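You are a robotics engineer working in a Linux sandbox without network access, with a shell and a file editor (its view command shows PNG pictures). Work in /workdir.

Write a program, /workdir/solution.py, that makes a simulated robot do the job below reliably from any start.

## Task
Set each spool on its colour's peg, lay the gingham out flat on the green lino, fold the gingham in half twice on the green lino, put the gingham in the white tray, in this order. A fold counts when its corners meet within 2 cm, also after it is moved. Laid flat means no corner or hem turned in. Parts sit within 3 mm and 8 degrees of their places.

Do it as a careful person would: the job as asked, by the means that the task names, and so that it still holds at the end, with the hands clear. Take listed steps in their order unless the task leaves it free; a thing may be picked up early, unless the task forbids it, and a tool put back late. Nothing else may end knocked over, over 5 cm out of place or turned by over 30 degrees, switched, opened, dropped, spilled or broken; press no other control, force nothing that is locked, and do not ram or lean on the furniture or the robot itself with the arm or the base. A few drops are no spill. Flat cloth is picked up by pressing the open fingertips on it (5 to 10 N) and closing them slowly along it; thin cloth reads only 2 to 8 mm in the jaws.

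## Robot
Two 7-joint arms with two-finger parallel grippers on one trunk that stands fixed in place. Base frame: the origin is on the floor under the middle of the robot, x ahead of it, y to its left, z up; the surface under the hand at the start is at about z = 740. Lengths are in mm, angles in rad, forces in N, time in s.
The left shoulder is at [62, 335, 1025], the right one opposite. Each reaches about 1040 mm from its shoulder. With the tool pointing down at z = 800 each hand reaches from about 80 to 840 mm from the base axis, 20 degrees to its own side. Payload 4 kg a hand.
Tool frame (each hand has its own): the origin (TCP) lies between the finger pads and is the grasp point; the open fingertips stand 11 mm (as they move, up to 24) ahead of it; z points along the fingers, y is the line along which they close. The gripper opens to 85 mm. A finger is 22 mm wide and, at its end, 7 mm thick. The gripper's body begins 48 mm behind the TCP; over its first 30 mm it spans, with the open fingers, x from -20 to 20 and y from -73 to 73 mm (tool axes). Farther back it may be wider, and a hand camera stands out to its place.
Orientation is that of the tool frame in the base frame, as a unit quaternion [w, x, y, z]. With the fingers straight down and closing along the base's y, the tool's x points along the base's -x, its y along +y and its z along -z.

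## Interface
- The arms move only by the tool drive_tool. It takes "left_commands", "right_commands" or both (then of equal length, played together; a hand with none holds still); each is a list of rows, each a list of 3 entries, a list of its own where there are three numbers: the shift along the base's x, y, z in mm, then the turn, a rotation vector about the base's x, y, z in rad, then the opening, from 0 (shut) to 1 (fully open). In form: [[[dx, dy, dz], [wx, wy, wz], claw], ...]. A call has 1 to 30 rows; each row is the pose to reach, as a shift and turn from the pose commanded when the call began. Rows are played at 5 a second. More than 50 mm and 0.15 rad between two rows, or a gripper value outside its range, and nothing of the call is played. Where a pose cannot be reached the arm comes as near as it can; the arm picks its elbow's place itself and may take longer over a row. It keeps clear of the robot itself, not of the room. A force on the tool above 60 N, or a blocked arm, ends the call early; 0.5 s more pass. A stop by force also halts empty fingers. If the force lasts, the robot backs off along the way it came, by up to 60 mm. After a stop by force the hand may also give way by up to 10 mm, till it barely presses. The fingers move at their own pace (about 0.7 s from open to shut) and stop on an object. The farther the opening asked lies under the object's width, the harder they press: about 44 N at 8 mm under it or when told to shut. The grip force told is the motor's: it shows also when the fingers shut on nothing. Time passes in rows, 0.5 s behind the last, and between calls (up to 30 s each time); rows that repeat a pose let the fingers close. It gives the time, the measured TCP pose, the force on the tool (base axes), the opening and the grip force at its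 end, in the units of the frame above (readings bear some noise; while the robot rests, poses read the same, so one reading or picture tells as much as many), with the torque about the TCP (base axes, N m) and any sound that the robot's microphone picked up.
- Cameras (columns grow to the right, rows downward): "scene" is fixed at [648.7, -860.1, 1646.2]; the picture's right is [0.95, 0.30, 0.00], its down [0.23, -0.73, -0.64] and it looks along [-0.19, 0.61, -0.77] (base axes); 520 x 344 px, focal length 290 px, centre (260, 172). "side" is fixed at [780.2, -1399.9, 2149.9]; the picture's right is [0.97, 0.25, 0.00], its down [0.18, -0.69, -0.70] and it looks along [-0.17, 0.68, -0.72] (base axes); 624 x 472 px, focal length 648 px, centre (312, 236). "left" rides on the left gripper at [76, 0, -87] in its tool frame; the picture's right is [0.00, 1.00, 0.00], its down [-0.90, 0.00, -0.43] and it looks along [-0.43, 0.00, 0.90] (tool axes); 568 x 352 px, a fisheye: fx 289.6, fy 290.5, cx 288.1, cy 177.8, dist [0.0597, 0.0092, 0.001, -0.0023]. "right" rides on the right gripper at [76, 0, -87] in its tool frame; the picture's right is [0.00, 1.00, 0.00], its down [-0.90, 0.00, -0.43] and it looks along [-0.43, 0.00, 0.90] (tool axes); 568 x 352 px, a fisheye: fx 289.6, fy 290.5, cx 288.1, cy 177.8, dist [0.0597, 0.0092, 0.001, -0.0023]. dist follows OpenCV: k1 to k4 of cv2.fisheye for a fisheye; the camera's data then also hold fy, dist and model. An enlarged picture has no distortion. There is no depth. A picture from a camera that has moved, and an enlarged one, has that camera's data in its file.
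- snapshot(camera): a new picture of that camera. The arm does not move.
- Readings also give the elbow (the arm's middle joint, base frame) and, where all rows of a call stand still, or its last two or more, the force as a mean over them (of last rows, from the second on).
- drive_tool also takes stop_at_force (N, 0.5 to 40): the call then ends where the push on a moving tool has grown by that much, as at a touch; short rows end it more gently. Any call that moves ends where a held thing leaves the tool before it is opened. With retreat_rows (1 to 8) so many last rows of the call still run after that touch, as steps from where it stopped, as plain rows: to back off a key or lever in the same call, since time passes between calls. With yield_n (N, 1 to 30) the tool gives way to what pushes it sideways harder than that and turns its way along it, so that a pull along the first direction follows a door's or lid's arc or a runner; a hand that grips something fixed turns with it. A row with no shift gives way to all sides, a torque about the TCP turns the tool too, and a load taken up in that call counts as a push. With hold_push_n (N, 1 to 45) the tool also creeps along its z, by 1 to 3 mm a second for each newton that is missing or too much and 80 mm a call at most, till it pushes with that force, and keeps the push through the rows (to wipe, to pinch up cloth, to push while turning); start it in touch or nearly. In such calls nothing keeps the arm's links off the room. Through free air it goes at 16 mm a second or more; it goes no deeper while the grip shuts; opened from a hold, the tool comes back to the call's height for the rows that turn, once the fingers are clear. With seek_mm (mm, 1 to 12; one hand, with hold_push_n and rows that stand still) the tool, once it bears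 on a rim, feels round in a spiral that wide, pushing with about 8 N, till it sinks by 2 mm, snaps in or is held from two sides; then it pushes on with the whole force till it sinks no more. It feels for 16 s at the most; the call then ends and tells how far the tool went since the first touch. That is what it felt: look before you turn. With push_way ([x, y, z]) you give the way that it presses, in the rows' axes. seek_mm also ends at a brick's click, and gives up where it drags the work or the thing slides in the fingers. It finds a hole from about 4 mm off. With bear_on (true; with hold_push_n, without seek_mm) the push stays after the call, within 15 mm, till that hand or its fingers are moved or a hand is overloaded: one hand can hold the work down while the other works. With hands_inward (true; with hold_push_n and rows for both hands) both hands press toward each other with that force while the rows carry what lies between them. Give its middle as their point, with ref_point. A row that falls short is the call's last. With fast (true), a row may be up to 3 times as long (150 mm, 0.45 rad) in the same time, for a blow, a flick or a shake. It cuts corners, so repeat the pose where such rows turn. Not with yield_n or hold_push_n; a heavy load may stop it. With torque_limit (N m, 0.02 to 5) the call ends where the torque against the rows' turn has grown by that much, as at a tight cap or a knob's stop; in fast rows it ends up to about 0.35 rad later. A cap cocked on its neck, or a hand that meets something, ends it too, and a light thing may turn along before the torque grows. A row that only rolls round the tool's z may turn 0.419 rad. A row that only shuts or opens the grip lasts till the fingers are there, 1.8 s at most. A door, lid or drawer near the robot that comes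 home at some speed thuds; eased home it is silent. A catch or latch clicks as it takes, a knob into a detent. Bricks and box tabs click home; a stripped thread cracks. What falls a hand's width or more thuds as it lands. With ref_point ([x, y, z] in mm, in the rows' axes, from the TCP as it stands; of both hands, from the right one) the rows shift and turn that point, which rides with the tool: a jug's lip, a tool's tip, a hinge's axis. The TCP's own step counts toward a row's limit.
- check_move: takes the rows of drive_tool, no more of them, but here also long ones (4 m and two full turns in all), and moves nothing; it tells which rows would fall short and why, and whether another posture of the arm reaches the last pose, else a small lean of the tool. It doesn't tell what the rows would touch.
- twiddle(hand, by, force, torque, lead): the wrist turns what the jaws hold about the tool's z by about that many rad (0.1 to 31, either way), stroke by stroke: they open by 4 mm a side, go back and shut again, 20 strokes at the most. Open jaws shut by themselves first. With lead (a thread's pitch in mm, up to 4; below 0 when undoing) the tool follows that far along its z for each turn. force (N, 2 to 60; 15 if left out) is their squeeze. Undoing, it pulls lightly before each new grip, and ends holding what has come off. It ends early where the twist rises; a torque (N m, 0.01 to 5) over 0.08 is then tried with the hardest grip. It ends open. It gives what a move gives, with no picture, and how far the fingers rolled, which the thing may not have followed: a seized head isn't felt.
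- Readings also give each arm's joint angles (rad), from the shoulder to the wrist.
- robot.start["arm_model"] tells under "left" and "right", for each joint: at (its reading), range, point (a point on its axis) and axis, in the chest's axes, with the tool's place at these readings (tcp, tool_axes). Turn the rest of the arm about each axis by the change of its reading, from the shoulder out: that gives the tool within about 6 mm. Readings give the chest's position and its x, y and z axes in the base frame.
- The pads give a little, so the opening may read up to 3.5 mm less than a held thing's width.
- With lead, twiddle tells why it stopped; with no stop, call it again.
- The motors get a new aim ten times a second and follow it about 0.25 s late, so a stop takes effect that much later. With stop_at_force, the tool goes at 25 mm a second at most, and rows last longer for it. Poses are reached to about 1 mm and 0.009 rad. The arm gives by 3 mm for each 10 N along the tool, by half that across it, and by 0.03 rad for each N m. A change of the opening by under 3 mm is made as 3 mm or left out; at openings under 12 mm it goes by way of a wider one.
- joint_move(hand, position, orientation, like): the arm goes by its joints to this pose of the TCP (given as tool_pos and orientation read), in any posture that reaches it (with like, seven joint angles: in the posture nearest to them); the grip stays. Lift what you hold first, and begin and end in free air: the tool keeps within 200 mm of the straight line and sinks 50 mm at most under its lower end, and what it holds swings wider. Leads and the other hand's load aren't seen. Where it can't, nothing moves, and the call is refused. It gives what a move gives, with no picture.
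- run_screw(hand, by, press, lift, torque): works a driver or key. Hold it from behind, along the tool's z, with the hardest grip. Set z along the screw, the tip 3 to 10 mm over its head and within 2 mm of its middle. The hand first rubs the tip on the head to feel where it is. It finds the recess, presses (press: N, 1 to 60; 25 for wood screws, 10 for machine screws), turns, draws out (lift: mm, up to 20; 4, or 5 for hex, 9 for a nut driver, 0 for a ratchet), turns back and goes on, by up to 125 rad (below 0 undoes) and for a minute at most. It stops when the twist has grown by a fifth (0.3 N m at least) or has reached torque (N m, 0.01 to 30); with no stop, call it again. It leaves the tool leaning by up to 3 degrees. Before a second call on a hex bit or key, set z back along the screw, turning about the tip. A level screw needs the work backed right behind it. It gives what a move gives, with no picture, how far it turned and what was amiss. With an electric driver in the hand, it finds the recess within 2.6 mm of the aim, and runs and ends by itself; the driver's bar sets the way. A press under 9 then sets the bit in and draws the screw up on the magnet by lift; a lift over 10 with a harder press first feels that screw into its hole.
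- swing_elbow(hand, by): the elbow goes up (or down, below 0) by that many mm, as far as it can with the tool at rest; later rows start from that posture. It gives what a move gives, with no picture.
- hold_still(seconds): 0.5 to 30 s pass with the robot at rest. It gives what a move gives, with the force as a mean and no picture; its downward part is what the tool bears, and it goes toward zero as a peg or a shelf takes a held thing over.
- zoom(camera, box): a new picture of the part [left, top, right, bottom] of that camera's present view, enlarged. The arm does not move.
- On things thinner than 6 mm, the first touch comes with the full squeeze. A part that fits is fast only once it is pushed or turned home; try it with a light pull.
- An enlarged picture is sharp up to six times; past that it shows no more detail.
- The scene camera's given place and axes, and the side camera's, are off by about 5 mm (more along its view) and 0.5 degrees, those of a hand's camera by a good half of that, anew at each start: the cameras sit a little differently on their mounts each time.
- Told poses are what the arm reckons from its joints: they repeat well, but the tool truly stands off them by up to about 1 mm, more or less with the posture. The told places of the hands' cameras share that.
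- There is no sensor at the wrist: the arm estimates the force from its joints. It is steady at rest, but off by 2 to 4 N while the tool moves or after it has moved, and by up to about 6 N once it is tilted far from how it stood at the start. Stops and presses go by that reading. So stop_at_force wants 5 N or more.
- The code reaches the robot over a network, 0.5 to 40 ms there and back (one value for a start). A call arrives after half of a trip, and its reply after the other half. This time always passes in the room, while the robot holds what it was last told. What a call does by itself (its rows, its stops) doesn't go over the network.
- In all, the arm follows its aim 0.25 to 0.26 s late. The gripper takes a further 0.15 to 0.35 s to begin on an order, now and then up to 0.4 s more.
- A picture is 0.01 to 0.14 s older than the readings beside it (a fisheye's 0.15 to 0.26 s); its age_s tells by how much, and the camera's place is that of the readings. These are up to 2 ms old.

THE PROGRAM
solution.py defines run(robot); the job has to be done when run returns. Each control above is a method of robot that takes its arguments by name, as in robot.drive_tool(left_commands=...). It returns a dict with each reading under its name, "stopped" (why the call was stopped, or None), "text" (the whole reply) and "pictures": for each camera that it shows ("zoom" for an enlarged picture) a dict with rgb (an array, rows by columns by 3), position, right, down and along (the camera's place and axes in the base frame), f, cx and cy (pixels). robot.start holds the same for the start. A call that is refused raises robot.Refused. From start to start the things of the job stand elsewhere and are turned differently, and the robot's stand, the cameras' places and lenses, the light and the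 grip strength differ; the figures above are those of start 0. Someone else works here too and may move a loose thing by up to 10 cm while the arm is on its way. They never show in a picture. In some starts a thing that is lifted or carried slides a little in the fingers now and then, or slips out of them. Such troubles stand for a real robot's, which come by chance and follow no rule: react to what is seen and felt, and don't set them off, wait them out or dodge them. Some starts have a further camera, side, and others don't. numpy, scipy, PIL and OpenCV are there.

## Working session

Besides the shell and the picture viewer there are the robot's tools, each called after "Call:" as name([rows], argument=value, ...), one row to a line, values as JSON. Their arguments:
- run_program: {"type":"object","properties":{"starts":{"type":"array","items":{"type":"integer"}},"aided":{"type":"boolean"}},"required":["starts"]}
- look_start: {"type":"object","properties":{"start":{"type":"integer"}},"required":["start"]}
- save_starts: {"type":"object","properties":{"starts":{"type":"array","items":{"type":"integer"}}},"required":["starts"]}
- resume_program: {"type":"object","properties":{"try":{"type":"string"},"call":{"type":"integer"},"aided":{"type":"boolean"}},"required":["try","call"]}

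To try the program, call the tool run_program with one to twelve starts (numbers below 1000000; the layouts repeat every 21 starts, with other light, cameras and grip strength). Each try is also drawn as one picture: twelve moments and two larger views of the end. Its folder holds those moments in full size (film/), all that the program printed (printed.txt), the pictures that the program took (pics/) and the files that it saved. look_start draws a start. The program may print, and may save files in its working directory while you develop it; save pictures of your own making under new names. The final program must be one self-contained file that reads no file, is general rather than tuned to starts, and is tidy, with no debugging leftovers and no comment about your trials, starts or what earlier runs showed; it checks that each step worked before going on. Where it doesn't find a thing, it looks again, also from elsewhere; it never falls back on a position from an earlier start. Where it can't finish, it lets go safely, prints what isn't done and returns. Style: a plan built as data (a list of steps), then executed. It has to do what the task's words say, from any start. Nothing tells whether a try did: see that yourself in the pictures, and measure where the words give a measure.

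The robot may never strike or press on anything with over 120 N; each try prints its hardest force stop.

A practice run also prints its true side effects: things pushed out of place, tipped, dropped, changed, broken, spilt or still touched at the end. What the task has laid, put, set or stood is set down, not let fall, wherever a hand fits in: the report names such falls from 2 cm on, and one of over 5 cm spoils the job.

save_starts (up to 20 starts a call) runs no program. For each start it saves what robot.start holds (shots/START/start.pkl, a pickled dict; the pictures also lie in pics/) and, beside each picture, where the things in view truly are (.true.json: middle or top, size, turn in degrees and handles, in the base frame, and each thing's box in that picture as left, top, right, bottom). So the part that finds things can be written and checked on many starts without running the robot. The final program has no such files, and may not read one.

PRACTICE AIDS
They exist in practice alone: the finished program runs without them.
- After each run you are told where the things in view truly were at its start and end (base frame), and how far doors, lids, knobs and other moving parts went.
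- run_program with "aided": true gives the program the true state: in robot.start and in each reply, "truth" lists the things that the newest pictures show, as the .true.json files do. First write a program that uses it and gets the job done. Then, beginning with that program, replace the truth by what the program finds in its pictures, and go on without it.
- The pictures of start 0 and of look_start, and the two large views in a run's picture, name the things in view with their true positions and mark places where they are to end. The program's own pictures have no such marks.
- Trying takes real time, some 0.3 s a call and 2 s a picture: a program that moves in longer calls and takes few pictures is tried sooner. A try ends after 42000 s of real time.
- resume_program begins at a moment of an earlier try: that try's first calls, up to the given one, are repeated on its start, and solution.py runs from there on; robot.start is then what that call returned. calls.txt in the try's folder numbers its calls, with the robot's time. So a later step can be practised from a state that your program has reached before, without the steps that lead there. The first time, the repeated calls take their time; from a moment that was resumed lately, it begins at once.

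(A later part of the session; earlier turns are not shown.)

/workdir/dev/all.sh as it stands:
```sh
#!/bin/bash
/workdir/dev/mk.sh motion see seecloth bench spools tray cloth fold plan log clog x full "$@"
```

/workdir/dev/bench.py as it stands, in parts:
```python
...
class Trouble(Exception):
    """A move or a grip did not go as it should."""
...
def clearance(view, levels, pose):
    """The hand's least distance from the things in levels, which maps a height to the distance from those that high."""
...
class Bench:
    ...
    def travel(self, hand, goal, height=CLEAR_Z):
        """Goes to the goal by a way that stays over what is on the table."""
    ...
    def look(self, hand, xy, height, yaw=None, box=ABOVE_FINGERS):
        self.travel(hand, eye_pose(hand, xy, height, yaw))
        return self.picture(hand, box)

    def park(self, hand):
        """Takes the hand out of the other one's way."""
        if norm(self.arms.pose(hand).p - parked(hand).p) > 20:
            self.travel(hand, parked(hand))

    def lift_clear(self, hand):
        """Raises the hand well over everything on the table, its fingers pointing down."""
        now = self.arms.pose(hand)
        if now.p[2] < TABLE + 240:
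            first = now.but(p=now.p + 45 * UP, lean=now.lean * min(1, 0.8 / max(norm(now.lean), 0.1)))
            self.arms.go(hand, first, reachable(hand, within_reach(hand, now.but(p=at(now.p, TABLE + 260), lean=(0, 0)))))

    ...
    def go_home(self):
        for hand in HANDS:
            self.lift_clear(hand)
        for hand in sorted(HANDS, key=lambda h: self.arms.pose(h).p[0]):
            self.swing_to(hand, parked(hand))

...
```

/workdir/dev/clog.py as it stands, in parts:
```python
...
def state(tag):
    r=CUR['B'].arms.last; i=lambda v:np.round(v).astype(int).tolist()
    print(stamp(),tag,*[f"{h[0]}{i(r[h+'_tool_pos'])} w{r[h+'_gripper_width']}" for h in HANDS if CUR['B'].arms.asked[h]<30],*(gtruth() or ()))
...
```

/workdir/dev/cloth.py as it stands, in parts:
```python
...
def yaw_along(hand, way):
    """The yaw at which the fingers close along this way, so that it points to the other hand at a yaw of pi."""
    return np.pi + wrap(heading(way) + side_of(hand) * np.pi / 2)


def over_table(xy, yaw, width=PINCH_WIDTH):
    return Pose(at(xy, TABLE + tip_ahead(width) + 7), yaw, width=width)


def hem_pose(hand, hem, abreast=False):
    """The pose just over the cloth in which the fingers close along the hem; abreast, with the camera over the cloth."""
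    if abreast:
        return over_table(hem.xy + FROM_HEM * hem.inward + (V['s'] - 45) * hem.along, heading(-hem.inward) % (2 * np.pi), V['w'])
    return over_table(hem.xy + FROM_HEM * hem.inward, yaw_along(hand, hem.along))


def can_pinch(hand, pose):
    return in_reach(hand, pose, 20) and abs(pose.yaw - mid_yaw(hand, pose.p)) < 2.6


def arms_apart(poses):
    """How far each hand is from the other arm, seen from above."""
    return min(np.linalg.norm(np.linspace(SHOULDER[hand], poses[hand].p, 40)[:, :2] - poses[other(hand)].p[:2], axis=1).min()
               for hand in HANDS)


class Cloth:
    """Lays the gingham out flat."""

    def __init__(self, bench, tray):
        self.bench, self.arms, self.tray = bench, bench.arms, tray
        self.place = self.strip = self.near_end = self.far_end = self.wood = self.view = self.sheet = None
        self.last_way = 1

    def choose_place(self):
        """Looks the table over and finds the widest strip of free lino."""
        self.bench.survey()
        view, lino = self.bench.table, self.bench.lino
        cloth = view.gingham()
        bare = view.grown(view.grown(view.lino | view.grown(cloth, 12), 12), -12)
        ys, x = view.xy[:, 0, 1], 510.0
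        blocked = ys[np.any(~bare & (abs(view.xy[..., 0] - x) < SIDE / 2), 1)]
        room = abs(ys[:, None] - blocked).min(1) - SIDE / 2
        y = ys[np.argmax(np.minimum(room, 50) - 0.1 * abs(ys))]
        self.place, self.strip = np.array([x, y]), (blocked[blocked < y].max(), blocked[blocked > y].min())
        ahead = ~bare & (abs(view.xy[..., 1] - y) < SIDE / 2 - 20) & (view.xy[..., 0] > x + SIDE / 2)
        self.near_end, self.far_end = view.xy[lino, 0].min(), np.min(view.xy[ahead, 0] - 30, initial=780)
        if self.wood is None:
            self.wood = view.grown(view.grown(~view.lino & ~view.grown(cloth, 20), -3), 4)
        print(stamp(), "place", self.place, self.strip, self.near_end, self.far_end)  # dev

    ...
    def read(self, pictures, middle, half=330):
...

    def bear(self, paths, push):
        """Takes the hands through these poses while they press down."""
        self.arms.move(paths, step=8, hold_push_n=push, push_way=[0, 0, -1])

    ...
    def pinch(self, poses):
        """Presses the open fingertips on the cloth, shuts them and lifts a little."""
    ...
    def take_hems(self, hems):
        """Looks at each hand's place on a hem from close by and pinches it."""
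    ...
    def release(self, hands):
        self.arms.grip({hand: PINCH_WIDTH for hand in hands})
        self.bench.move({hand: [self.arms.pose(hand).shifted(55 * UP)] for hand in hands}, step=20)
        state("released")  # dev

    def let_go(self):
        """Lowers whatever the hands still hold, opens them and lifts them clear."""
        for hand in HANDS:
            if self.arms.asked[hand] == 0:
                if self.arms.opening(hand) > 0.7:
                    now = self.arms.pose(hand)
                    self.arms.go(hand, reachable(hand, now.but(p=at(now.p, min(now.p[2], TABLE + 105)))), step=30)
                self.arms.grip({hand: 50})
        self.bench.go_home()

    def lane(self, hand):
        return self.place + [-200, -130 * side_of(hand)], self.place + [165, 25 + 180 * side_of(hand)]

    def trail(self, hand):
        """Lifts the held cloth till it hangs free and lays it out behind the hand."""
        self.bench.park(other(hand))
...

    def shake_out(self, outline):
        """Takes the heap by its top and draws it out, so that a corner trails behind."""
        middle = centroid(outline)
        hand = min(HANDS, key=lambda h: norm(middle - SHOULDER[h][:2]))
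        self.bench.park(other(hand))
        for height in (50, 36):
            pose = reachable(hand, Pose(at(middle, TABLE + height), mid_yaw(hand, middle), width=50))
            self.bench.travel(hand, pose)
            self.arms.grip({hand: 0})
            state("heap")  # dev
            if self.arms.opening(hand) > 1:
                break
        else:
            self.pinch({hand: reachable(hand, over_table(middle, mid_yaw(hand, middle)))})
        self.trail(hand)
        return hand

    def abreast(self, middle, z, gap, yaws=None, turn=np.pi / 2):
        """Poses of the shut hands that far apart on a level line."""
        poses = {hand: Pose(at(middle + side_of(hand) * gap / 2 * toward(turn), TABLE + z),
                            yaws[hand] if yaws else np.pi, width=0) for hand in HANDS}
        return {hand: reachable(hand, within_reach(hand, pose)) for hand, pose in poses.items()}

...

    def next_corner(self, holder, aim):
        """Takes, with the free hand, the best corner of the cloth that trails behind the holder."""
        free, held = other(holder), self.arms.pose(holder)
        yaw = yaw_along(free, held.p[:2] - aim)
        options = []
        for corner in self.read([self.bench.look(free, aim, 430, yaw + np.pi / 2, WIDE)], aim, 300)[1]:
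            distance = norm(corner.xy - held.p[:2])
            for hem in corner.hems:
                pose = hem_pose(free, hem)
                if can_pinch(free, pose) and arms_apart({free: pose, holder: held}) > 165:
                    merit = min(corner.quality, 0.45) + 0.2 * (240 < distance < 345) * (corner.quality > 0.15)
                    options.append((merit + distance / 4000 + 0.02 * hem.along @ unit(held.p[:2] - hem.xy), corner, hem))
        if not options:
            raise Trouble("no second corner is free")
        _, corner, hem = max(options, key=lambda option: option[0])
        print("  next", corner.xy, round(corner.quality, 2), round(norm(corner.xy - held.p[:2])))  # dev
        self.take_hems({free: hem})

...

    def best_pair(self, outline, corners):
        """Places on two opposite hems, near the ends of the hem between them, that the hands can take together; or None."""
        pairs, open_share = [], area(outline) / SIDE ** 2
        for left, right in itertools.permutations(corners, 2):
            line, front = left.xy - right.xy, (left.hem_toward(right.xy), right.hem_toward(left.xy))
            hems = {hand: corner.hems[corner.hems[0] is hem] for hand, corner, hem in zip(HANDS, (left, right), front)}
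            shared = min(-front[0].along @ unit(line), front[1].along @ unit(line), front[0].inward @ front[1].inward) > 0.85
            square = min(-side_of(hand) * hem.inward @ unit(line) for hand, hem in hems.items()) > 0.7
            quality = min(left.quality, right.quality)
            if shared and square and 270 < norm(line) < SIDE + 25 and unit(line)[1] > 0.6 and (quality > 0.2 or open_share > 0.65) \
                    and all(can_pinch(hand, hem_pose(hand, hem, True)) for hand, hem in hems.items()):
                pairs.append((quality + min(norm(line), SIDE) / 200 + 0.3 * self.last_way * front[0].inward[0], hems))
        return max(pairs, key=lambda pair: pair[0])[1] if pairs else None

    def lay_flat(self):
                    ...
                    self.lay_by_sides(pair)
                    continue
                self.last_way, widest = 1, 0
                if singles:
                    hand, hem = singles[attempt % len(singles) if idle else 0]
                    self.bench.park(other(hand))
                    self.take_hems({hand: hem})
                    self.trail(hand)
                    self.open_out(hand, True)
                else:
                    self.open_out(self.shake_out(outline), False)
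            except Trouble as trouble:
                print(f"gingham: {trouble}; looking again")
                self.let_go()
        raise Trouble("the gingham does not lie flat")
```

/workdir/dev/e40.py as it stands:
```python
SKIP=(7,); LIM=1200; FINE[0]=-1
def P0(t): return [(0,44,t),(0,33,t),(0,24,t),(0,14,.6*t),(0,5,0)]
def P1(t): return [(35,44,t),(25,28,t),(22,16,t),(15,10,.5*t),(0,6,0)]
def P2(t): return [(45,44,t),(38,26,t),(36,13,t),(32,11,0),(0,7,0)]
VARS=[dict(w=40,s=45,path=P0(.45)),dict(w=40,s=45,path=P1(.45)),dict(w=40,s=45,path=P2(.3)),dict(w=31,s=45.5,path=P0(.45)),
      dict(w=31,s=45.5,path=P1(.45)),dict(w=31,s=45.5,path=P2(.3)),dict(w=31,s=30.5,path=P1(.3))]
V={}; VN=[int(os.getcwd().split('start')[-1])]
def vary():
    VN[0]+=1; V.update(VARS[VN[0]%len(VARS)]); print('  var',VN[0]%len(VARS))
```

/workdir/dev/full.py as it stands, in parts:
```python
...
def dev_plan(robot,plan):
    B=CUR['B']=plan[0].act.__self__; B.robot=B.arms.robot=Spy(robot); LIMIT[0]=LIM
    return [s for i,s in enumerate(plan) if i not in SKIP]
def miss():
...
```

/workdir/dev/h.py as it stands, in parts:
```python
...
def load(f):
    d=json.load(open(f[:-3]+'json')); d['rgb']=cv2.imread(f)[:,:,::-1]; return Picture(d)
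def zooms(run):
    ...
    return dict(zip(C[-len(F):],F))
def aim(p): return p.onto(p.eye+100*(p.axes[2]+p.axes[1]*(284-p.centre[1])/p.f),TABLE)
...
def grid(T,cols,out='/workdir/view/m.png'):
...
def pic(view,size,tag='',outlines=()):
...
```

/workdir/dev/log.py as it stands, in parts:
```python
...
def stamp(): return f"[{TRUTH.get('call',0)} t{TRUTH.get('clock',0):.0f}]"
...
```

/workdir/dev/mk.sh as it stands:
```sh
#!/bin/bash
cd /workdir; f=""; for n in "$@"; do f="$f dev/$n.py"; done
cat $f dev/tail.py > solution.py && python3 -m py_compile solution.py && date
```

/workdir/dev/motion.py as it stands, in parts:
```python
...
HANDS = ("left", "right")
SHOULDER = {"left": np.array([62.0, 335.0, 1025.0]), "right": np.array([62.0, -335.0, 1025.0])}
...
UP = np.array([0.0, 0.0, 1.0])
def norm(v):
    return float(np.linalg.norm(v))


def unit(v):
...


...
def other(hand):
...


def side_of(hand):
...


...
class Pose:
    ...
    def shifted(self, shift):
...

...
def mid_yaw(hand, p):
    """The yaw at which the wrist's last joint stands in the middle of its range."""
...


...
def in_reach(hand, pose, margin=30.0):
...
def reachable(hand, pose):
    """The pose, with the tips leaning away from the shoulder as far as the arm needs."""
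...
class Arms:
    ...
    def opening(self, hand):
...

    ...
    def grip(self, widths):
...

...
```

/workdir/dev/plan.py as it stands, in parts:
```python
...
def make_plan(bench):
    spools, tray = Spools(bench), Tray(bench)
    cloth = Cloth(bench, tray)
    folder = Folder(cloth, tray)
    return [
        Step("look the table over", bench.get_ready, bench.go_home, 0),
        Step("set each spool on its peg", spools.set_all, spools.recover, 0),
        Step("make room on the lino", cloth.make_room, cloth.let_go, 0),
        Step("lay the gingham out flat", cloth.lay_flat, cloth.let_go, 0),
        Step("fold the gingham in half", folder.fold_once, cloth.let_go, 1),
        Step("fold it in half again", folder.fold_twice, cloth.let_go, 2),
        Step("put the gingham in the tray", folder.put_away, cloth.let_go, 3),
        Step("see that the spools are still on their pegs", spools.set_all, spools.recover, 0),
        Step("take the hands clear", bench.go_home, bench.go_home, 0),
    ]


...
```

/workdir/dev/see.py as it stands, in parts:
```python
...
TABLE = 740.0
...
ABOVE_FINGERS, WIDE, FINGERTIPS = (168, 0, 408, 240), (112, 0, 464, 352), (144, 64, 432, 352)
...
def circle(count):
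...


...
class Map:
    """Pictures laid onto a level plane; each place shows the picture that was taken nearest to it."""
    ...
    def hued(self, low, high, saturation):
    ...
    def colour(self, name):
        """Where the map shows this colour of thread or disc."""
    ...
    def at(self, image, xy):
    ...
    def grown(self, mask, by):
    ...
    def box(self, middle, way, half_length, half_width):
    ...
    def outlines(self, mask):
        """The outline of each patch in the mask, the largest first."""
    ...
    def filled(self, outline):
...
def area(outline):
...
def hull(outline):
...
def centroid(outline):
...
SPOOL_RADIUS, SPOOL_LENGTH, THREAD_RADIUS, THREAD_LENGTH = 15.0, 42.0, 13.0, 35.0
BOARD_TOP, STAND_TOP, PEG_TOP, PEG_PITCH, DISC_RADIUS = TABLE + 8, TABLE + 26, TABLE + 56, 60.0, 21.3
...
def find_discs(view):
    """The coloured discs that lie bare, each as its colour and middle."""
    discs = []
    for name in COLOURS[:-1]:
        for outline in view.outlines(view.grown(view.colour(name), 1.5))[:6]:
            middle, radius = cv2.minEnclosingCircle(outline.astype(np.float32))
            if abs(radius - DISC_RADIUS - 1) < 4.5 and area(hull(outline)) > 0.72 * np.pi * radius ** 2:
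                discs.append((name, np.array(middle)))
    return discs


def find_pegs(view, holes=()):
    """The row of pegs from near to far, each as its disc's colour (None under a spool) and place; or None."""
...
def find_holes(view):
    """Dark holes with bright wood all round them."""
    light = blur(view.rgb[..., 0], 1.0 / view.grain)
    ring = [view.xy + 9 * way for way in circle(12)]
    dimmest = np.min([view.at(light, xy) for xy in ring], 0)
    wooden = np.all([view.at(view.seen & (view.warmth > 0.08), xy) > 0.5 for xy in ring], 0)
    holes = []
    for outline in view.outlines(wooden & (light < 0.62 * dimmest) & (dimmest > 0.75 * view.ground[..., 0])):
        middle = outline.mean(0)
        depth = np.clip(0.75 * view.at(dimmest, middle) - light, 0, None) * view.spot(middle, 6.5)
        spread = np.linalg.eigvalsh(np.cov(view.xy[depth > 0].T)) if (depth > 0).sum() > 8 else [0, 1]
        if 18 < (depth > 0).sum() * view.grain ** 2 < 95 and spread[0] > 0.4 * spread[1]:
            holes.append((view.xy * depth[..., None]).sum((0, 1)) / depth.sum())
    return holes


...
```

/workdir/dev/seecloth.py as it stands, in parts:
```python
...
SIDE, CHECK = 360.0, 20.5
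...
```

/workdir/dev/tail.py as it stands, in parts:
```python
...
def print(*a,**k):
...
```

```bash
cd /workdir; cat > dev/t6.py <<'E'
exec(open('/workdir/dev/h.py').read())
T=[]
for run in sorted(glob.glob('/workdir/runs/08[06]_start*')):
    run=run.split('/')[-1]; Z=zooms(run); N=sorted(Z); P=[load(Z[n]) for n in N[:4]]
    v=Map(P,STAND_TOP,(540,-85),np.array([400,640]),2.0); r=find_pegs(v)
    p=load(Z[N[6]]); m=aim(p); w=Map([p],STAND_TOP,m,300,1.5); H=find_holes(Map([p],STAND_TOP+SPOOL_LENGTH,m,260)); row=find_pegs(w,H)
    print(run,r is not None,[n[0] for n,_ in find_discs(v)],m.round(),row and [(n and n[:3],int(q[0]),int(q[1])) for n,q in row][::2])
    if run[-3:] in('116','117','122'): T+=[pic(Map(P,STAND_TOP,(450,250),200),230,run),pic(w,230)]
grid(T,6)
E
python3 dev/t6.py
```

```text
080_start100 True ['r', 'g', 'b', 'y'] [391. 273.] [('red', 275, 343), ('blu', 394, 344), ('bla', 513, 344)]
080_start101 False ['r', 'g', 'b'] [440. 375.] [('red', 374, 197), ('blu', 493, 198), ('bla', 612, 198)]
080_start102 True ['r', 'g', 'b', 'y'] [392. 316.] [('red', 272, 242), ('blu', 392, 243), ('bla', 512, 243)]
080_start103 True ['r', 'g', 'b', 'y'] [390. 322.] [('red', 269, 394), ('blu', 391, 394), ('bla', 513, 395)]
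080_start104 False ['r', 'g', 'b'] [440. 375.] [('red', 329, 292), ('blu', 447, 294), ('bla', 565, 295)]
080_start105 True ['r', 'g', 'b', 'y'] [446. 368.] [('red', 321, 293), ('blu', 442, 293), ('bla', 562, 294)]
080_start106 True ['r', 'g', 'b', 'y'] [442. 274.] [('red', 319, 345), ('blu', 440, 346), ('bla', 562, 347)]
080_start107 True ['r', 'g', 'b', 'y'] [489. 271.] [('red', 377, 344), ('blu', 496, 344), ('bla', 615, 345)]
080_start108 True ['r', 'g', 'b', 'y'] [443. 318.] [('red', 322, 248), ('blu', 443, 248), ('bla', 563, 248)]
080_start109 True ['r', 'g', 'b', 'y'] [396. 369.] [('red', 274, 295), ('blu', 395, 295), ('bla', 517, 295)]
080_start110 False ['r', 'g', 'b'] [441. 373.] [('red', 270, 190), ('blu', 392, 190), ('bla', 515, 189)]
080_start111 True ['r', 'g', 'b', 'y'] [440. 372.] [('red', 323, 294), ('blu', 442, 294), ('bla', 561, 295)]
086_start112 False ['r', 'g', 'b'] [438. 373.] [('red', 321, 241), ('blu', 441, 243), ('bla', 562, 244)]
086_start113 False ['r', 'g', 'b'] [440. 373.] [('red', 373, 291), ('blu', 493, 293), ('bla', 614, 294)]
086_start114 True ['r', 'g', 'b', 'y'] [439. 370.] [('red', 321, 294), ('blu', 441, 293), ('bla', 561, 293)]
086_start115 True ['r', 'g', 'b', 'y'] [442. 268.] [('red', 321, 343), ('blu', 441, 343), ('bla', 561, 344)]
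086_start116 False ['r', 'g', 'b'] [438. 372.] None
086_start117 True ['r', 'g', 'b', 'y'] [444. 275.] [('red', 324, 342), ('blu', 440, 342), ('bla', 555, 343)]
086_start118 True ['r', 'r', 'g', 'b', 'y'] [392. 319.] [('red', 273, 244), ('blu', 393, 244), ('bla', 513, 244)]
086_start119 True ['r', 'g', 'b', 'y'] [392. 275.] [('red', 275, 346), ('blu', 395, 347), ('bla', 514, 347)]
086_start120 True ['r', 'g', 'b', 'y'] [445. 370.] [('red', 328, 296), ('blu', 448, 295), ('bla', 568, 295)]
086_start121 True ['r', 'g', 'b', 'y'] [395. 275.] [('red', 271, 346), ('blu', 390, 346), ('bla', 510, 346)]
086_start122 True ['r', 'g', 'b', 'y'] [488. 264.] None
086_start123 True ['r', 'g', 'b', 'y'] [396. 318.] [('red', 279, 246), ('blu', 396, 247), ('bla', 512, 248)]
```

View /workdir/view/m.png

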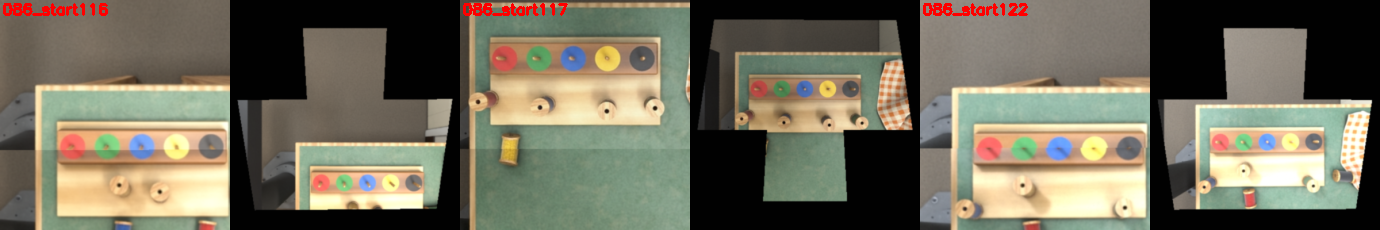

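```bash
cd /workdir; cat > dev/t6.py <<'E'
exec(open('/workdir/dev/h.py').read())
for run in ('086_start116','086_start117','086_start122','080_start101','080_start104','080_start110','086_start112','086_start113'):
    Z=zooms(run); N=sorted(Z); P=[load(Z[n]) for n in N[:4]]
    for tag,v in (('over',Map(P,STAND_TOP,(540,-85),np.array([400,640]),2.0)),('near',Map([load(Z[N[6]])],STAND_TOP,aim(load(Z[N[6]])),300,1.5))):
        D=dict(find_discs(v)); y=2*D['blue']-D['green']; r=y+15*circle(24); o=y+26*circle(24)
        sizes=[(round(cv2.minEnclosingCircle(q.astype(np.float32))[1]),round(area(hull(q)))) for q in v.outlines(v.grown(v.colour('yellow'),1.5)) if norm(q.mean(0)-y)<60]
        print(run[4:],tag,np.median(v.at(v.rgb,r),0).round(),[np.percentile(v.at(x,r),[10,90]) for x in (v.hue,v.saturation)],'round',[np.percentile(v.at(x,o),[10,90]) for x in (v.hue,v.saturation)],sizes[:2])
    if '117' in run: p=load(Z[N[6]]); print(find_holes(Map([p],STAND_TOP+SPOOL_LENGTH,aim(p),260)))
E
python3 dev/t6.py
```

```text
start116 over [256. 256. 169.] [array([56.05, 60.01]), array([0.25, 0.48])] round [array([25.55, 29.09]), array([0.32, 0.47])] [(21, 816)]
start116 near [256. 256. 164.] [array([58.59, 60.05]), array([0.34, 0.42])] round [array([24.08, 30.42]), array([0.3, 0.4])] [(19, 530)]
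start117 over [241. 210.  90.] [array([45.9 , 48.39]), array([0.6 , 0.69])] round [array([24.28, 28.52]), array([0.33, 0.47])] [(22, 1482)]
start117 near [244. 211.  89.] [array([46.49, 47.49]), array([0.62, 0.66])] round [array([22.59, 27.05]), array([0.28, 0.42])] [(24, 1686)]
[array([574.79, 264.65]), array([499.37, 260.01]), array([394.98, 265.74]), array([297.92, 274.42]), array([496.13, 343.44])]
start122 over [256. 255. 150.] [array([58.63, 60.07]), array([0.37, 0.48])] round [array([25.38, 29.9 ]), array([0.34, 0.44])] [(22, 1108)]
start122 near [256. 256. 167.] [array([59.82, 60.09]), array([0.33, 0.41])] round [array([23.2 , 29.32]), array([0.29, 0.38])] [(20, 551)]
start101 over [256. 256. 156.] [array([59.07, 60.06]), array([0.36, 0.48])] round [array([24.64, 29.14]), array([0.33, 0.45])] [(22, 1016)]
start101 near [256. 245. 129.] [array([50.98, 55.59]), array([0.48, 0.53])] round [array([23.81, 27.19]), array([0.31, 0.43])] [(24, 1683)]
start104 over [255. 255. 162.] [array([59.71, 60.27]), array([0.34, 0.41])] round [array([24.28, 29.07]), array([0.3 , 0.41])] [(17, 370)]
start104 near [255. 254. 148.] [array([56.1 , 59.86]), array([0.4 , 0.47])] round [array([22.24, 28.71]), array([0.28, 0.42])] [(22, 1242)]
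start110 over [254. 254. 148.] [array([49.02, 59.96]), array([0.34, 0.65])] round [array([27.77, 30.11]), array([0.33, 0.51])] [(22, 970)]
start110 near [229. 216. 103.] [array([52.02, 54.1 ]), array([0.53, 0.58])] round [array([27.02, 30.49]), array([0.27, 0.39])] [(25, 1839)]
start112 over [255. 255. 163.] [array([59.88, 60.17]), array([0.34, 0.41])] round [array([24.73, 28.55]), array([0.3 , 0.41])] [(15, 366)]
start112 near [255. 236. 108.] [array([49.22, 53.11]), array([0.55, 0.61])] round [array([23.6 , 26.71]), array([0.28, 0.41])] [(24, 1757)]
start113 over [255. 255. 161.] [array([59.87, 60.14]), array([0.35, 0.41])] round [array([23.14, 27.86]), array([0.27, 0.38])] [(17, 398)]
start113 near [255. 255. 142.] [array([59.77, 60.22]), array([0.42, 0.49])] round [array([21.59, 27.84]), array([0.27, 0.41])] [(24, 1534)]
```

```bash
cd /workdir; cat > dev/ed.py <<'E'
def sub(f,a,b):
    f='/workdir/dev/'+f+'.py'; s=open(f).read(); assert s.count(a)==1,(f,s.count(a),a); open(f,'w').write(s.replace(a,b))
def between(f,a,b,new):
    f='/workdir/dev/'+f+'.py'; s=open(f).read(); i=s.index(a); j=s.index(b,i) if b else len(s); open(f,'w').write(s[:i]+new+s[j:])
E
python3 - <<'E'
exec(open('/workdir/dev/ed.py').read())
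sub('see','''        for outline in view.outlines(view.grown(view.colour(name), 1.5))[:6]:''','''        washed_out = view.seen & view.hued(52, 72, 0.28) & (name == "yellow")
        for outline in view.outlines(view.grown(view.colour(name) | washed_out, 1.5))[:9]:''')
sub('see','''    wooden = np.all([view.at(view.seen & (view.warmth > 0.08), xy) > 0.5 for xy in ring], 0)''','''    wood = view.seen & (view.warmth > 0.08) & ~view.hued(44, 72, 0.33)
    wooden = np.all([view.at(wood, xy) > 0.5 for xy in ring], 0)''')
between('cloth','def can_pinch','def arms_apart','')
sub('cloth','''    def __init__(self, bench, tray):
        self.bench, self.arms, self.tray = bench, bench.arms, tray
        self.place = self.strip = self.near_end = self.far_end = self.wood = self.view = self.sheet = None''','''    def __init__(self, bench, spools, tray):
        self.bench, self.arms, self.spools, self.tray = bench, bench.arms, spools, tray
        self.place = self.strip = self.near_end = self.far_end = self.wood = self.levels = self.view = self.sheet = None''')
sub('cloth','''        print(stamp(), "place"''','''        board = view.box(self.spools.board, self.spools.way, 170, 95)
        self.levels = {TABLE + 35: view.distance(view.grown(view.grown(self.wood & ~board, -6), 4)),
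                       STAND_TOP + SPOOL_LENGTH + 2: view.distance(view.box(self.spools.stand, self.spools.way, 152, 32))}
        print(stamp(), "place"''')
sub('cloth','''    def bear(self''','''    def can_pinch(self, hand, pose):
        return in_reach(hand, pose, 20) and abs(pose.yaw - mid_yaw(hand, pose.p)) < 2.6 \\
            and clearance(self.bench.table, self.levels, pose) > 0

    def bear(self''')
s=open('/workdir/dev/cloth.py').read().replace("if can_pinch(","if self.can_pinch(").replace("all(can_pinch(","all(self.can_pinch("); open('/workdir/dev/cloth.py','w').write(s)
between('cloth','    def let_go','    def lane','''    def let_go(self):
        """Lays down on the lino whatever the hands still hold, opens them and lifts them clear."""
        arms = self.arms
        holders = [hand for hand in HANDS if arms.asked[hand] == 0 and arms.opening(hand) > 0.7]
        for hand in HANDS:
            if hand not in holders[:1]:
                arms.grip({hand: 50})
                self.bench.lift_clear(hand)
        for hand in holders[:1]:
            with contextlib.suppress(Trouble):
                self.trail(hand)
            arms.grip({hand: 50})
        self.bench.go_home()

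''')
between('cloth','    def shake_out','    def abreast','''    def shake_out(self, outline):
        """Takes the heap by its top and draws it out, so that a corner trails behind."""
        view, middle = self.view, centroid(outline)
        inside = view.xy[view.grown(view.filled(outline), -15)][::23]
        options = ((hand, reachable(hand, over_table(xy, mid_yaw(hand, xy), 50)))
                   for xy in sorted(inside, key=lambda xy: norm(xy - middle))
                   for hand in sorted(HANDS, key=lambda h: norm(xy - SHOULDER[h][:2])))
        hand, pose = next((option for option in options if self.can_pinch(*option)), (None, None))
        if not hand:
            raise Trouble("the gingham is out of reach")
        self.bench.park(other(hand))
        self.bench.travel(hand, pose.shifted((20 if area(outline) < 0.35 * SIDE ** 2 else 6) * UP))
        self.arms.grip({hand: 0})
        state("heap")  # dev
        if self.arms.opening(hand) < 1:
            self.arms.grip({hand: pose.width})
            self.pinch({hand: pose})
        return hand

''')
between('cloth','    def next_corner','    def best_pair','''    def next_corner(self, holder, aim, adjacent):
        """Takes, with the free hand, the best corner of the cloth that trails behind the holder."""
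        free, held = other(holder), self.arms.pose(holder)
        yaw = yaw_along(free, held.p[:2] - aim)
        options = []
        for corner in self.read([self.bench.look(free, aim, 430, yaw + np.pi / 2, WIDE)], aim, 300)[1]:
            distance = norm(corner.xy - held.p[:2])
            for hem in corner.hems:
                pose = hem_pose(free, hem)
                if self.can_pinch(free, pose) and arms_apart({free: pose, holder: held}) > 165:
                    merit = min(corner.quality, 0.45) + (235 < distance < 345) * (0.5 if adjacent else 0.2 * (corner.quality > 0.15))
                    options.append((merit + distance / 4000 + 0.02 * hem.along @ unit(held.p[:2] - hem.xy), corner, hem))
        if not options:
            raise Trouble("no second corner is free")
        _, corner, hem = max(options, key=lambda option: option[0])
        print("  next", corner.xy, round(corner.quality, 2), round(norm(corner.xy - held.p[:2])))  # dev
        self.take_hems({free: hem})

    def open_out(self, holder, by_corner):
        """Opens the held cloth out, taking corner after corner with the free hand till two of them share a hem."""
        spread = False
        for _ in range(5):
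            if not spread:
                self.trail(holder)
            aim = self.place + [-40, 0] if spread else np.mean(self.lane(holder), 0) + [-50, -45 * side_of(holder)]
            self.next_corner(holder, aim, spread)
            spread, by_corner = by_corner, True
            if spread and self.spread() < 350:
                break
            self.release([holder])
            holder = other(holder)
        self.release([hand for hand in HANDS if self.arms.asked[hand] == 0])

''')
sub('cloth','''                    self.trail(hand)
                    self.open_out(hand, True)''','''                    self.open_out(hand, True)''')
sub('plan','Cloth(bench, tray)','Cloth(bench, spools, tray)')
sub('full','''    return [s for''','''    if 1 in SKIP: plan[1]=plan[1]._replace(act=plan[1].act.__self__.find_stand)
    return [s for''')
sub('full','if i not in SKIP]','if i==1 or i not in SKIP]')
E
cat > dev/t6.py <<'E'
exec(open('/workdir/dev/h.py').read())
for run in sorted(glob.glob('/workdir/runs/08[06]_start*')):
    run=run.split('/')[-1]; Z=zooms(run); N=sorted(Z); P=[load(Z[n]) for n in N[:4]]
    v=Map(P,STAND_TOP,(540,-85),np.array([400,640]),2.0); r=find_pegs(v)
    p=load(Z[N[6]]); m=aim(p); w=Map([p],STAND_TOP,m,300,1.5); H=find_holes(Map([p],STAND_TOP+SPOOL_LENGTH,m,260)); row=find_pegs(w,H)
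    print(run[-3:],r is not None,row and ''.join((n or '-')[0] for n,q in row),len(H),end=' | ')
E
python3 dev/t6.py; cp dev/e40.py dev/e41.py; echo "SKIP=(1,7); LIM=400" >> dev/e41.py; dev/all.sh e41
```

```text
100 True rgbyb 3 | 101 True rgbyb 0 | 102 True rgbyb 5 | 103 True rgbyb 4 | 104 True rgbyb 3 | 105 True rgbyb 5 | 106 True rgbyb 3 | 107 True rgbyb 3 | 108 True rgbyb 5 | 109 True rgbyb 4 | 110 True rgbyb 0 | 111 True rgbyb 4 | 112 True rgbyb 3 | 113 True rgbyb 5 | 114 True rgbyb 8 | 115 True rgbyb 3 | 116 False rgbyb 0 | 117 True rgbyb 4 | 118 True rgbyb 3 | 119 True rgbyb 2 | 120 True rgbyb 5 | 121 True rgbyb 3 | 122 True rgbyb 3 | 123 True rgbyb 5 | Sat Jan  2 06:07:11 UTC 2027
```

Call:
resume_program(try="034_start8", call=110, aided=true)

```text
start 8: the program ran to its end; ended at 400 s after 90 calls; force stops 0; side effects: none; picture: runs/087_start8/film.png
truly, at the start (base frame, mm): red linen spool middle [493.0, 207.0, 769.0], turned -90.0 degrees; green linen spool middle [641.0, 231.0, 769.0], turned -14.0 degrees; blue linen spool middle [373.0, 207.0, 769.0], turned -90.0 degrees; yellow linen spool middle [433.0, 207.0, 769.0], turned -90.0 degrees; black linen spool middle [553.0, 207.0, 769.0], turned -90.0 degrees; gingham middle [778.0, 235.0, 759.0], its own corners [[781.0, 200.0, 742.0], [794.0, 108.0, 756.0], [798.0, 100.0, 763.0], [672.0, 289.0, 741.0]], 27% lying open; green lino top [590.0, -85.0, 740.0], turned -90.0 degrees; fabric tray top [476.0, -430.0, 744.0], turned -73.0 degrees; thread stand middle [493.0, 295.0, 772.0], turned -90.0 degrees; thread board middle [493.0, 255.0, 744.0], turned -90.0 degrees; white tray middle [476.0, -430.0, 755.0], turned -73.0 degrees; yellow painting t-shirt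 middle [766.0, -410.0, 775.0], its own corners (two of the hem, then the upper outer ends) [[847.0, -415.0, 742.0], [771.0, -433.0, 741.0], [750.0, -312.0, 741.0], [827.0, -483.0, 743.0]], the middle of its top edge [674.0, -357.0, 742.0], 17% lying open
truly, at the end (base frame, mm): red linen spool middle [493.0, 207.0, 769.0], turned -90.0 degrees; green linen spool middle [672.0, 236.0, 754.0], turned -90.0 degrees; blue linen spool middle [373.0, 207.0, 769.0], turned -90.0 degrees; yellow linen spool middle [433.0, 207.0, 769.0], turned -90.0 degrees; black linen spool middle [553.0, 207.0, 769.0], turned -90.0 degrees; gingham middle [504.0, -40.0, 742.0], its own corners [[320.0, 138.0, 741.0], [319.0, -217.0, 743.0], [685.0, -216.0, 741.0], [692.0, 122.0, 743.0]], 96% lying open; green lino top [590.0, -85.0, 740.0], turned -90.0 degrees; fabric tray top [476.0, -430.0, 744.0], turned -73.0 degrees; thread board middle [493.0, 255.0, 744.0], turned -90.0 degrees; thread stand middle [493.0, 295.0, 772.0], turned -90.0 degrees; white tray middle [476.0, -430.0, 755.0], turned -73.0 degrees; yellow painting t-shirt middle [766.0, -410.0, 775.0], its own corners (two of the hem, then the upper outer ends) [[847.0, -415.0, 742.0], [771.0, -433.0, 741.0], [750.0, -312.0, 741.0], [827.0, -483.0, 743.0]], the middle of its top edge [674.0, -357.0, 742.0], 17% lying open
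```

```bash
cd /workdir; python3 dev/fine.py 087; cut -c1-130 runs/087_start8/log.txt | tail -32
```

```text
8 (43@320:102) v2<101/7! v3>99/10
var 2 from open 1 / 1 from rough 0 / 0
var 3 from open 0 / 1 from rough 0 / 0
[0 t242] == look the table over
[21 t284] == set each spool on its peg
[24 t289] == make room on the lino
[34 t305] place [510. -47.] (np.float64(-267.0), np.float64(173.0)) 310.0 780.0
[38 t313] tray [ 480.8 -429.5] -73.48563387018115 {'name': 'white tray', 'centre': [476.0, -430.0, 755.0], 'size': [260.0, 260.0, 
[38 t313] == lay the gingham out flat
[43 t320] see [([701, 128], 0.82, 4), ([700, -225], 0.81, 4), ([330, 136], 0.8, 4), ([329, -219], 0.77, 3)] 0.98
  sheet [377.5 353.2 373.6 349.9] 4.8 1.018
  var 2
[46 t324]  close [([332, 135], 0.8, 1)] 
[48 t325]  close [([330, -220], 0.77, 2)] 
[52 t335] pinched l[376, 124, 787] w2.8 r[376, -210, 789] w2.8 [[361, 132, 741], [360, -221, 743], [691, -229, 741], [694, 124, 74
  stretch 366 2.2
[54 t342] taut l[780, 136, 1096] w1.6 r[780, -229, 1095] w2.8 [[796, 121, 1047], [788, -235, 1044], [813, -233, 751], [815, 113, 7
[56 t349] lowered l[393, 136, 771] w1.6 r[392, -230, 771] w2.8 [[370, 122, 741], [368, -236, 741], [714, -236, 741], [714, 114, 74
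[60 t354] smoothed [[347, 107, 741], [332, -239, 743], [706, -245, 741], [708, 107, 746]] 0.97
[65 t360] see [([711, 110], 0.85, 4), ([707, -241], 0.81, 4), ([332, -236], 0.76, 3), ([344, 110], 0.68, 4)] 0.97
  sheet [380.5 356.8 361.  350.4] 6.9 1.009
  var 3
[68 t364]  close [([709, 109], 0.8, 2)] 
[70 t365]  close [([707, -241], 0.79, 4)] 
[74 t371] pinched l[664, 102, 786] w1.6 r[661, -231, 786] w2.0 [[352, 109, 741], [345, -241, 743], [687, -247, 758], [700, 94, 745
  stretch 351 1.0
  stretch 355 4.1
[77 t378] taut l[216, 130, 1096] w1.6 r[215, -225, 1096] w2.0 [[217, 137, 752], [221, -212, 744], [224, -226, 1043], [242, 115, 10
[79 t386] lowered l[628, 127, 768] w1.6 r[629, -222, 772] w2.0 [[319, 136, 741], [318, -217, 743], [654, -226, 741], [666, 125, 75
[83 t391] smoothed [[320, 138, 741], [319, -217, 743], [685, -216, 741], [692, 122, 743]] 0.96
[88 t396] see [([693, 126], 0.69, 4), ([686, -212], 0.44, 5), ([316, 140], 0.17, 4), ([319, -214], 0.16, 3)] 0.96
  sheet [367.4 356.1 355.4 355.1] 10.4 0.994
  var 4
ABORT
```

```bash
cd /workdir && ls && wc -l dev/*.py && cat dev/all.sh && cat dev/e40.py && cat dev/e41.py
```

```text
__pycache__
dev
pics
runs
shots
solution.py
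start0
summ.py
summ2.py
view
    78 dev/base.py
   189 dev/bench.py
    25 dev/cal.py
    50 dev/cal2.py
    41 dev/cal3.py
    24 dev/clog.py
   344 dev/cloth.py
   257 dev/cloth_v1.py
   295 dev/cloth_v2.py
   324 dev/cloth_v3.py
    38 dev/cs.py
    63 dev/dbg.py
    26 dev/e1.py
    20 dev/e10.py
    17 dev/e11.py
     6 dev/e12.py
    11 dev/e13.py
    14 dev/e14.py
    31 dev/e15.py
    16 dev/e16.py
    30 dev/e17.py
    18 dev/e18.py
    19 dev/e19.py
    21 dev/e2.py
    25 dev/e20.py
    10 dev/e21.py
    10 dev/e23.py
     6 dev/e24.py
    10 dev/e25.py
     7 dev/e26.py
     6 dev/e27.py
    12 dev/e28.py
    25 dev/e29.py
    24 dev/e3.py
    26 dev/e30.py
    11 dev/e31.py
    31 dev/e32.py
    21 dev/e33.py
     8 dev/e34.py
    13 dev/e35.py
    31 dev/e36.py
    18 dev/e37.py
    33 dev/e38.py
    37 dev/e39.py
    25 dev/e4.py
     9 dev/e40.py
    10 dev/e41.py
    24 dev/e5.py
    25 dev/e6.py
    26 dev/e7.py
    13 dev/e8.py
    16 dev/e9.py
    17 dev/ears.py
     4 dev/ed.py
    21 dev/fine.py
   178 dev/fold.py
    83 dev/fold_v1.py
   171 dev/fold_v2.py
    12 dev/full.py
    23 dev/h.py
    12 dev/held.py
    14 dev/lay.py
    31 dev/log.py
    19 dev/mont.py
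   185 dev/motion.py
     1 dev/noS.py
     6 dev/pj.py
    44 dev/plan.py
    19 dev/rough.py
   301 dev/see.py
   112 dev/seecloth.py
    61 dev/seecloth_v1.py
    15 dev/seq.py
   267 dev/spools.py
    24 dev/sum.py
    18 dev/t1.py
     6 dev/t2.py
    20 dev/t3.py
    17 dev/t4.py
     8 dev/t5.py
     6 dev/t6.py
     9 dev/t7.py
    10 dev/tail.py
    68 dev/tray.py
    20 dev/w.py
    21 dev/x.py
    37 dev/y.py
     9 dev/z.py
  4338 total
#!/bin/bash
/workdir/dev/mk.sh motion see seecloth bench spools tray cloth fold plan log clog x full "$@"
SKIP=(7,); LIM=1200; FINE[0]=-1
def P0(t): return [(0,44,t),(0,33,t),(0,24,t),(0,14,.6*t),(0,5,0)]
def P1(t): return [(35,44,t),(25,28,t),(22,16,t),(15,10,.5*t),(0,6,0)]
def P2(t): return [(45,44,t),(38,26,t),(36,13,t),(32,11,0),(0,7,0)]
VARS=[dict(w=40,s=45,path=P0(.45)),dict(w=40,s=45,path=P1(.45)),dict(w=40,s=45,path=P2(.3)),dict(w=31,s=45.5,path=P0(.45)),
      dict(w=31,s=45.5,path=P1(.45)),dict(w=31,s=45.5,path=P2(.3)),dict(w=31,s=30.5,path=P1(.3))]
V={}; VN=[int(os.getcwd().split('start')[-1])]
def vary():
    VN[0]+=1; V.update(VARS[VN[0]%len(VARS)]); print('  var',VN[0]%len(VARS))
SKIP=(7,); LIM=1200; FINE[0]=-1
def P0(t): return [(0,44,t),(0,33,t),(0,24,t),(0,14,.6*t),(0,5,0)]
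def P1(t): return [(35,44,t),(25,28,t),(22,16,t),(15,10,.5*t),(0,6,0)]
def P2(t): return [(45,44,t),(38,26,t),(36,13,t),(32,11,0),(0,7,0)]
VARS=[dict(w=40,s=45,path=P0(.45)),dict(w=40,s=45,path=P1(.45)),dict(w=40,s=45,path=P2(.3)),dict(w=31,s=45.5,path=P0(.45)),
      dict(w=31,s=45.5,path=P1(.45)),dict(w=31,s=45.5,path=P2(.3)),dict(w=31,s=30.5,path=P1(.3))]
V={}; VN=[int(os.getcwd().split('start')[-1])]
def vary():
    VN[0]+=1; V.update(VARS[VN[0]%len(VARS)]); print('  var',VN[0]%len(VARS))
SKIP=(1,7); LIM=400
```

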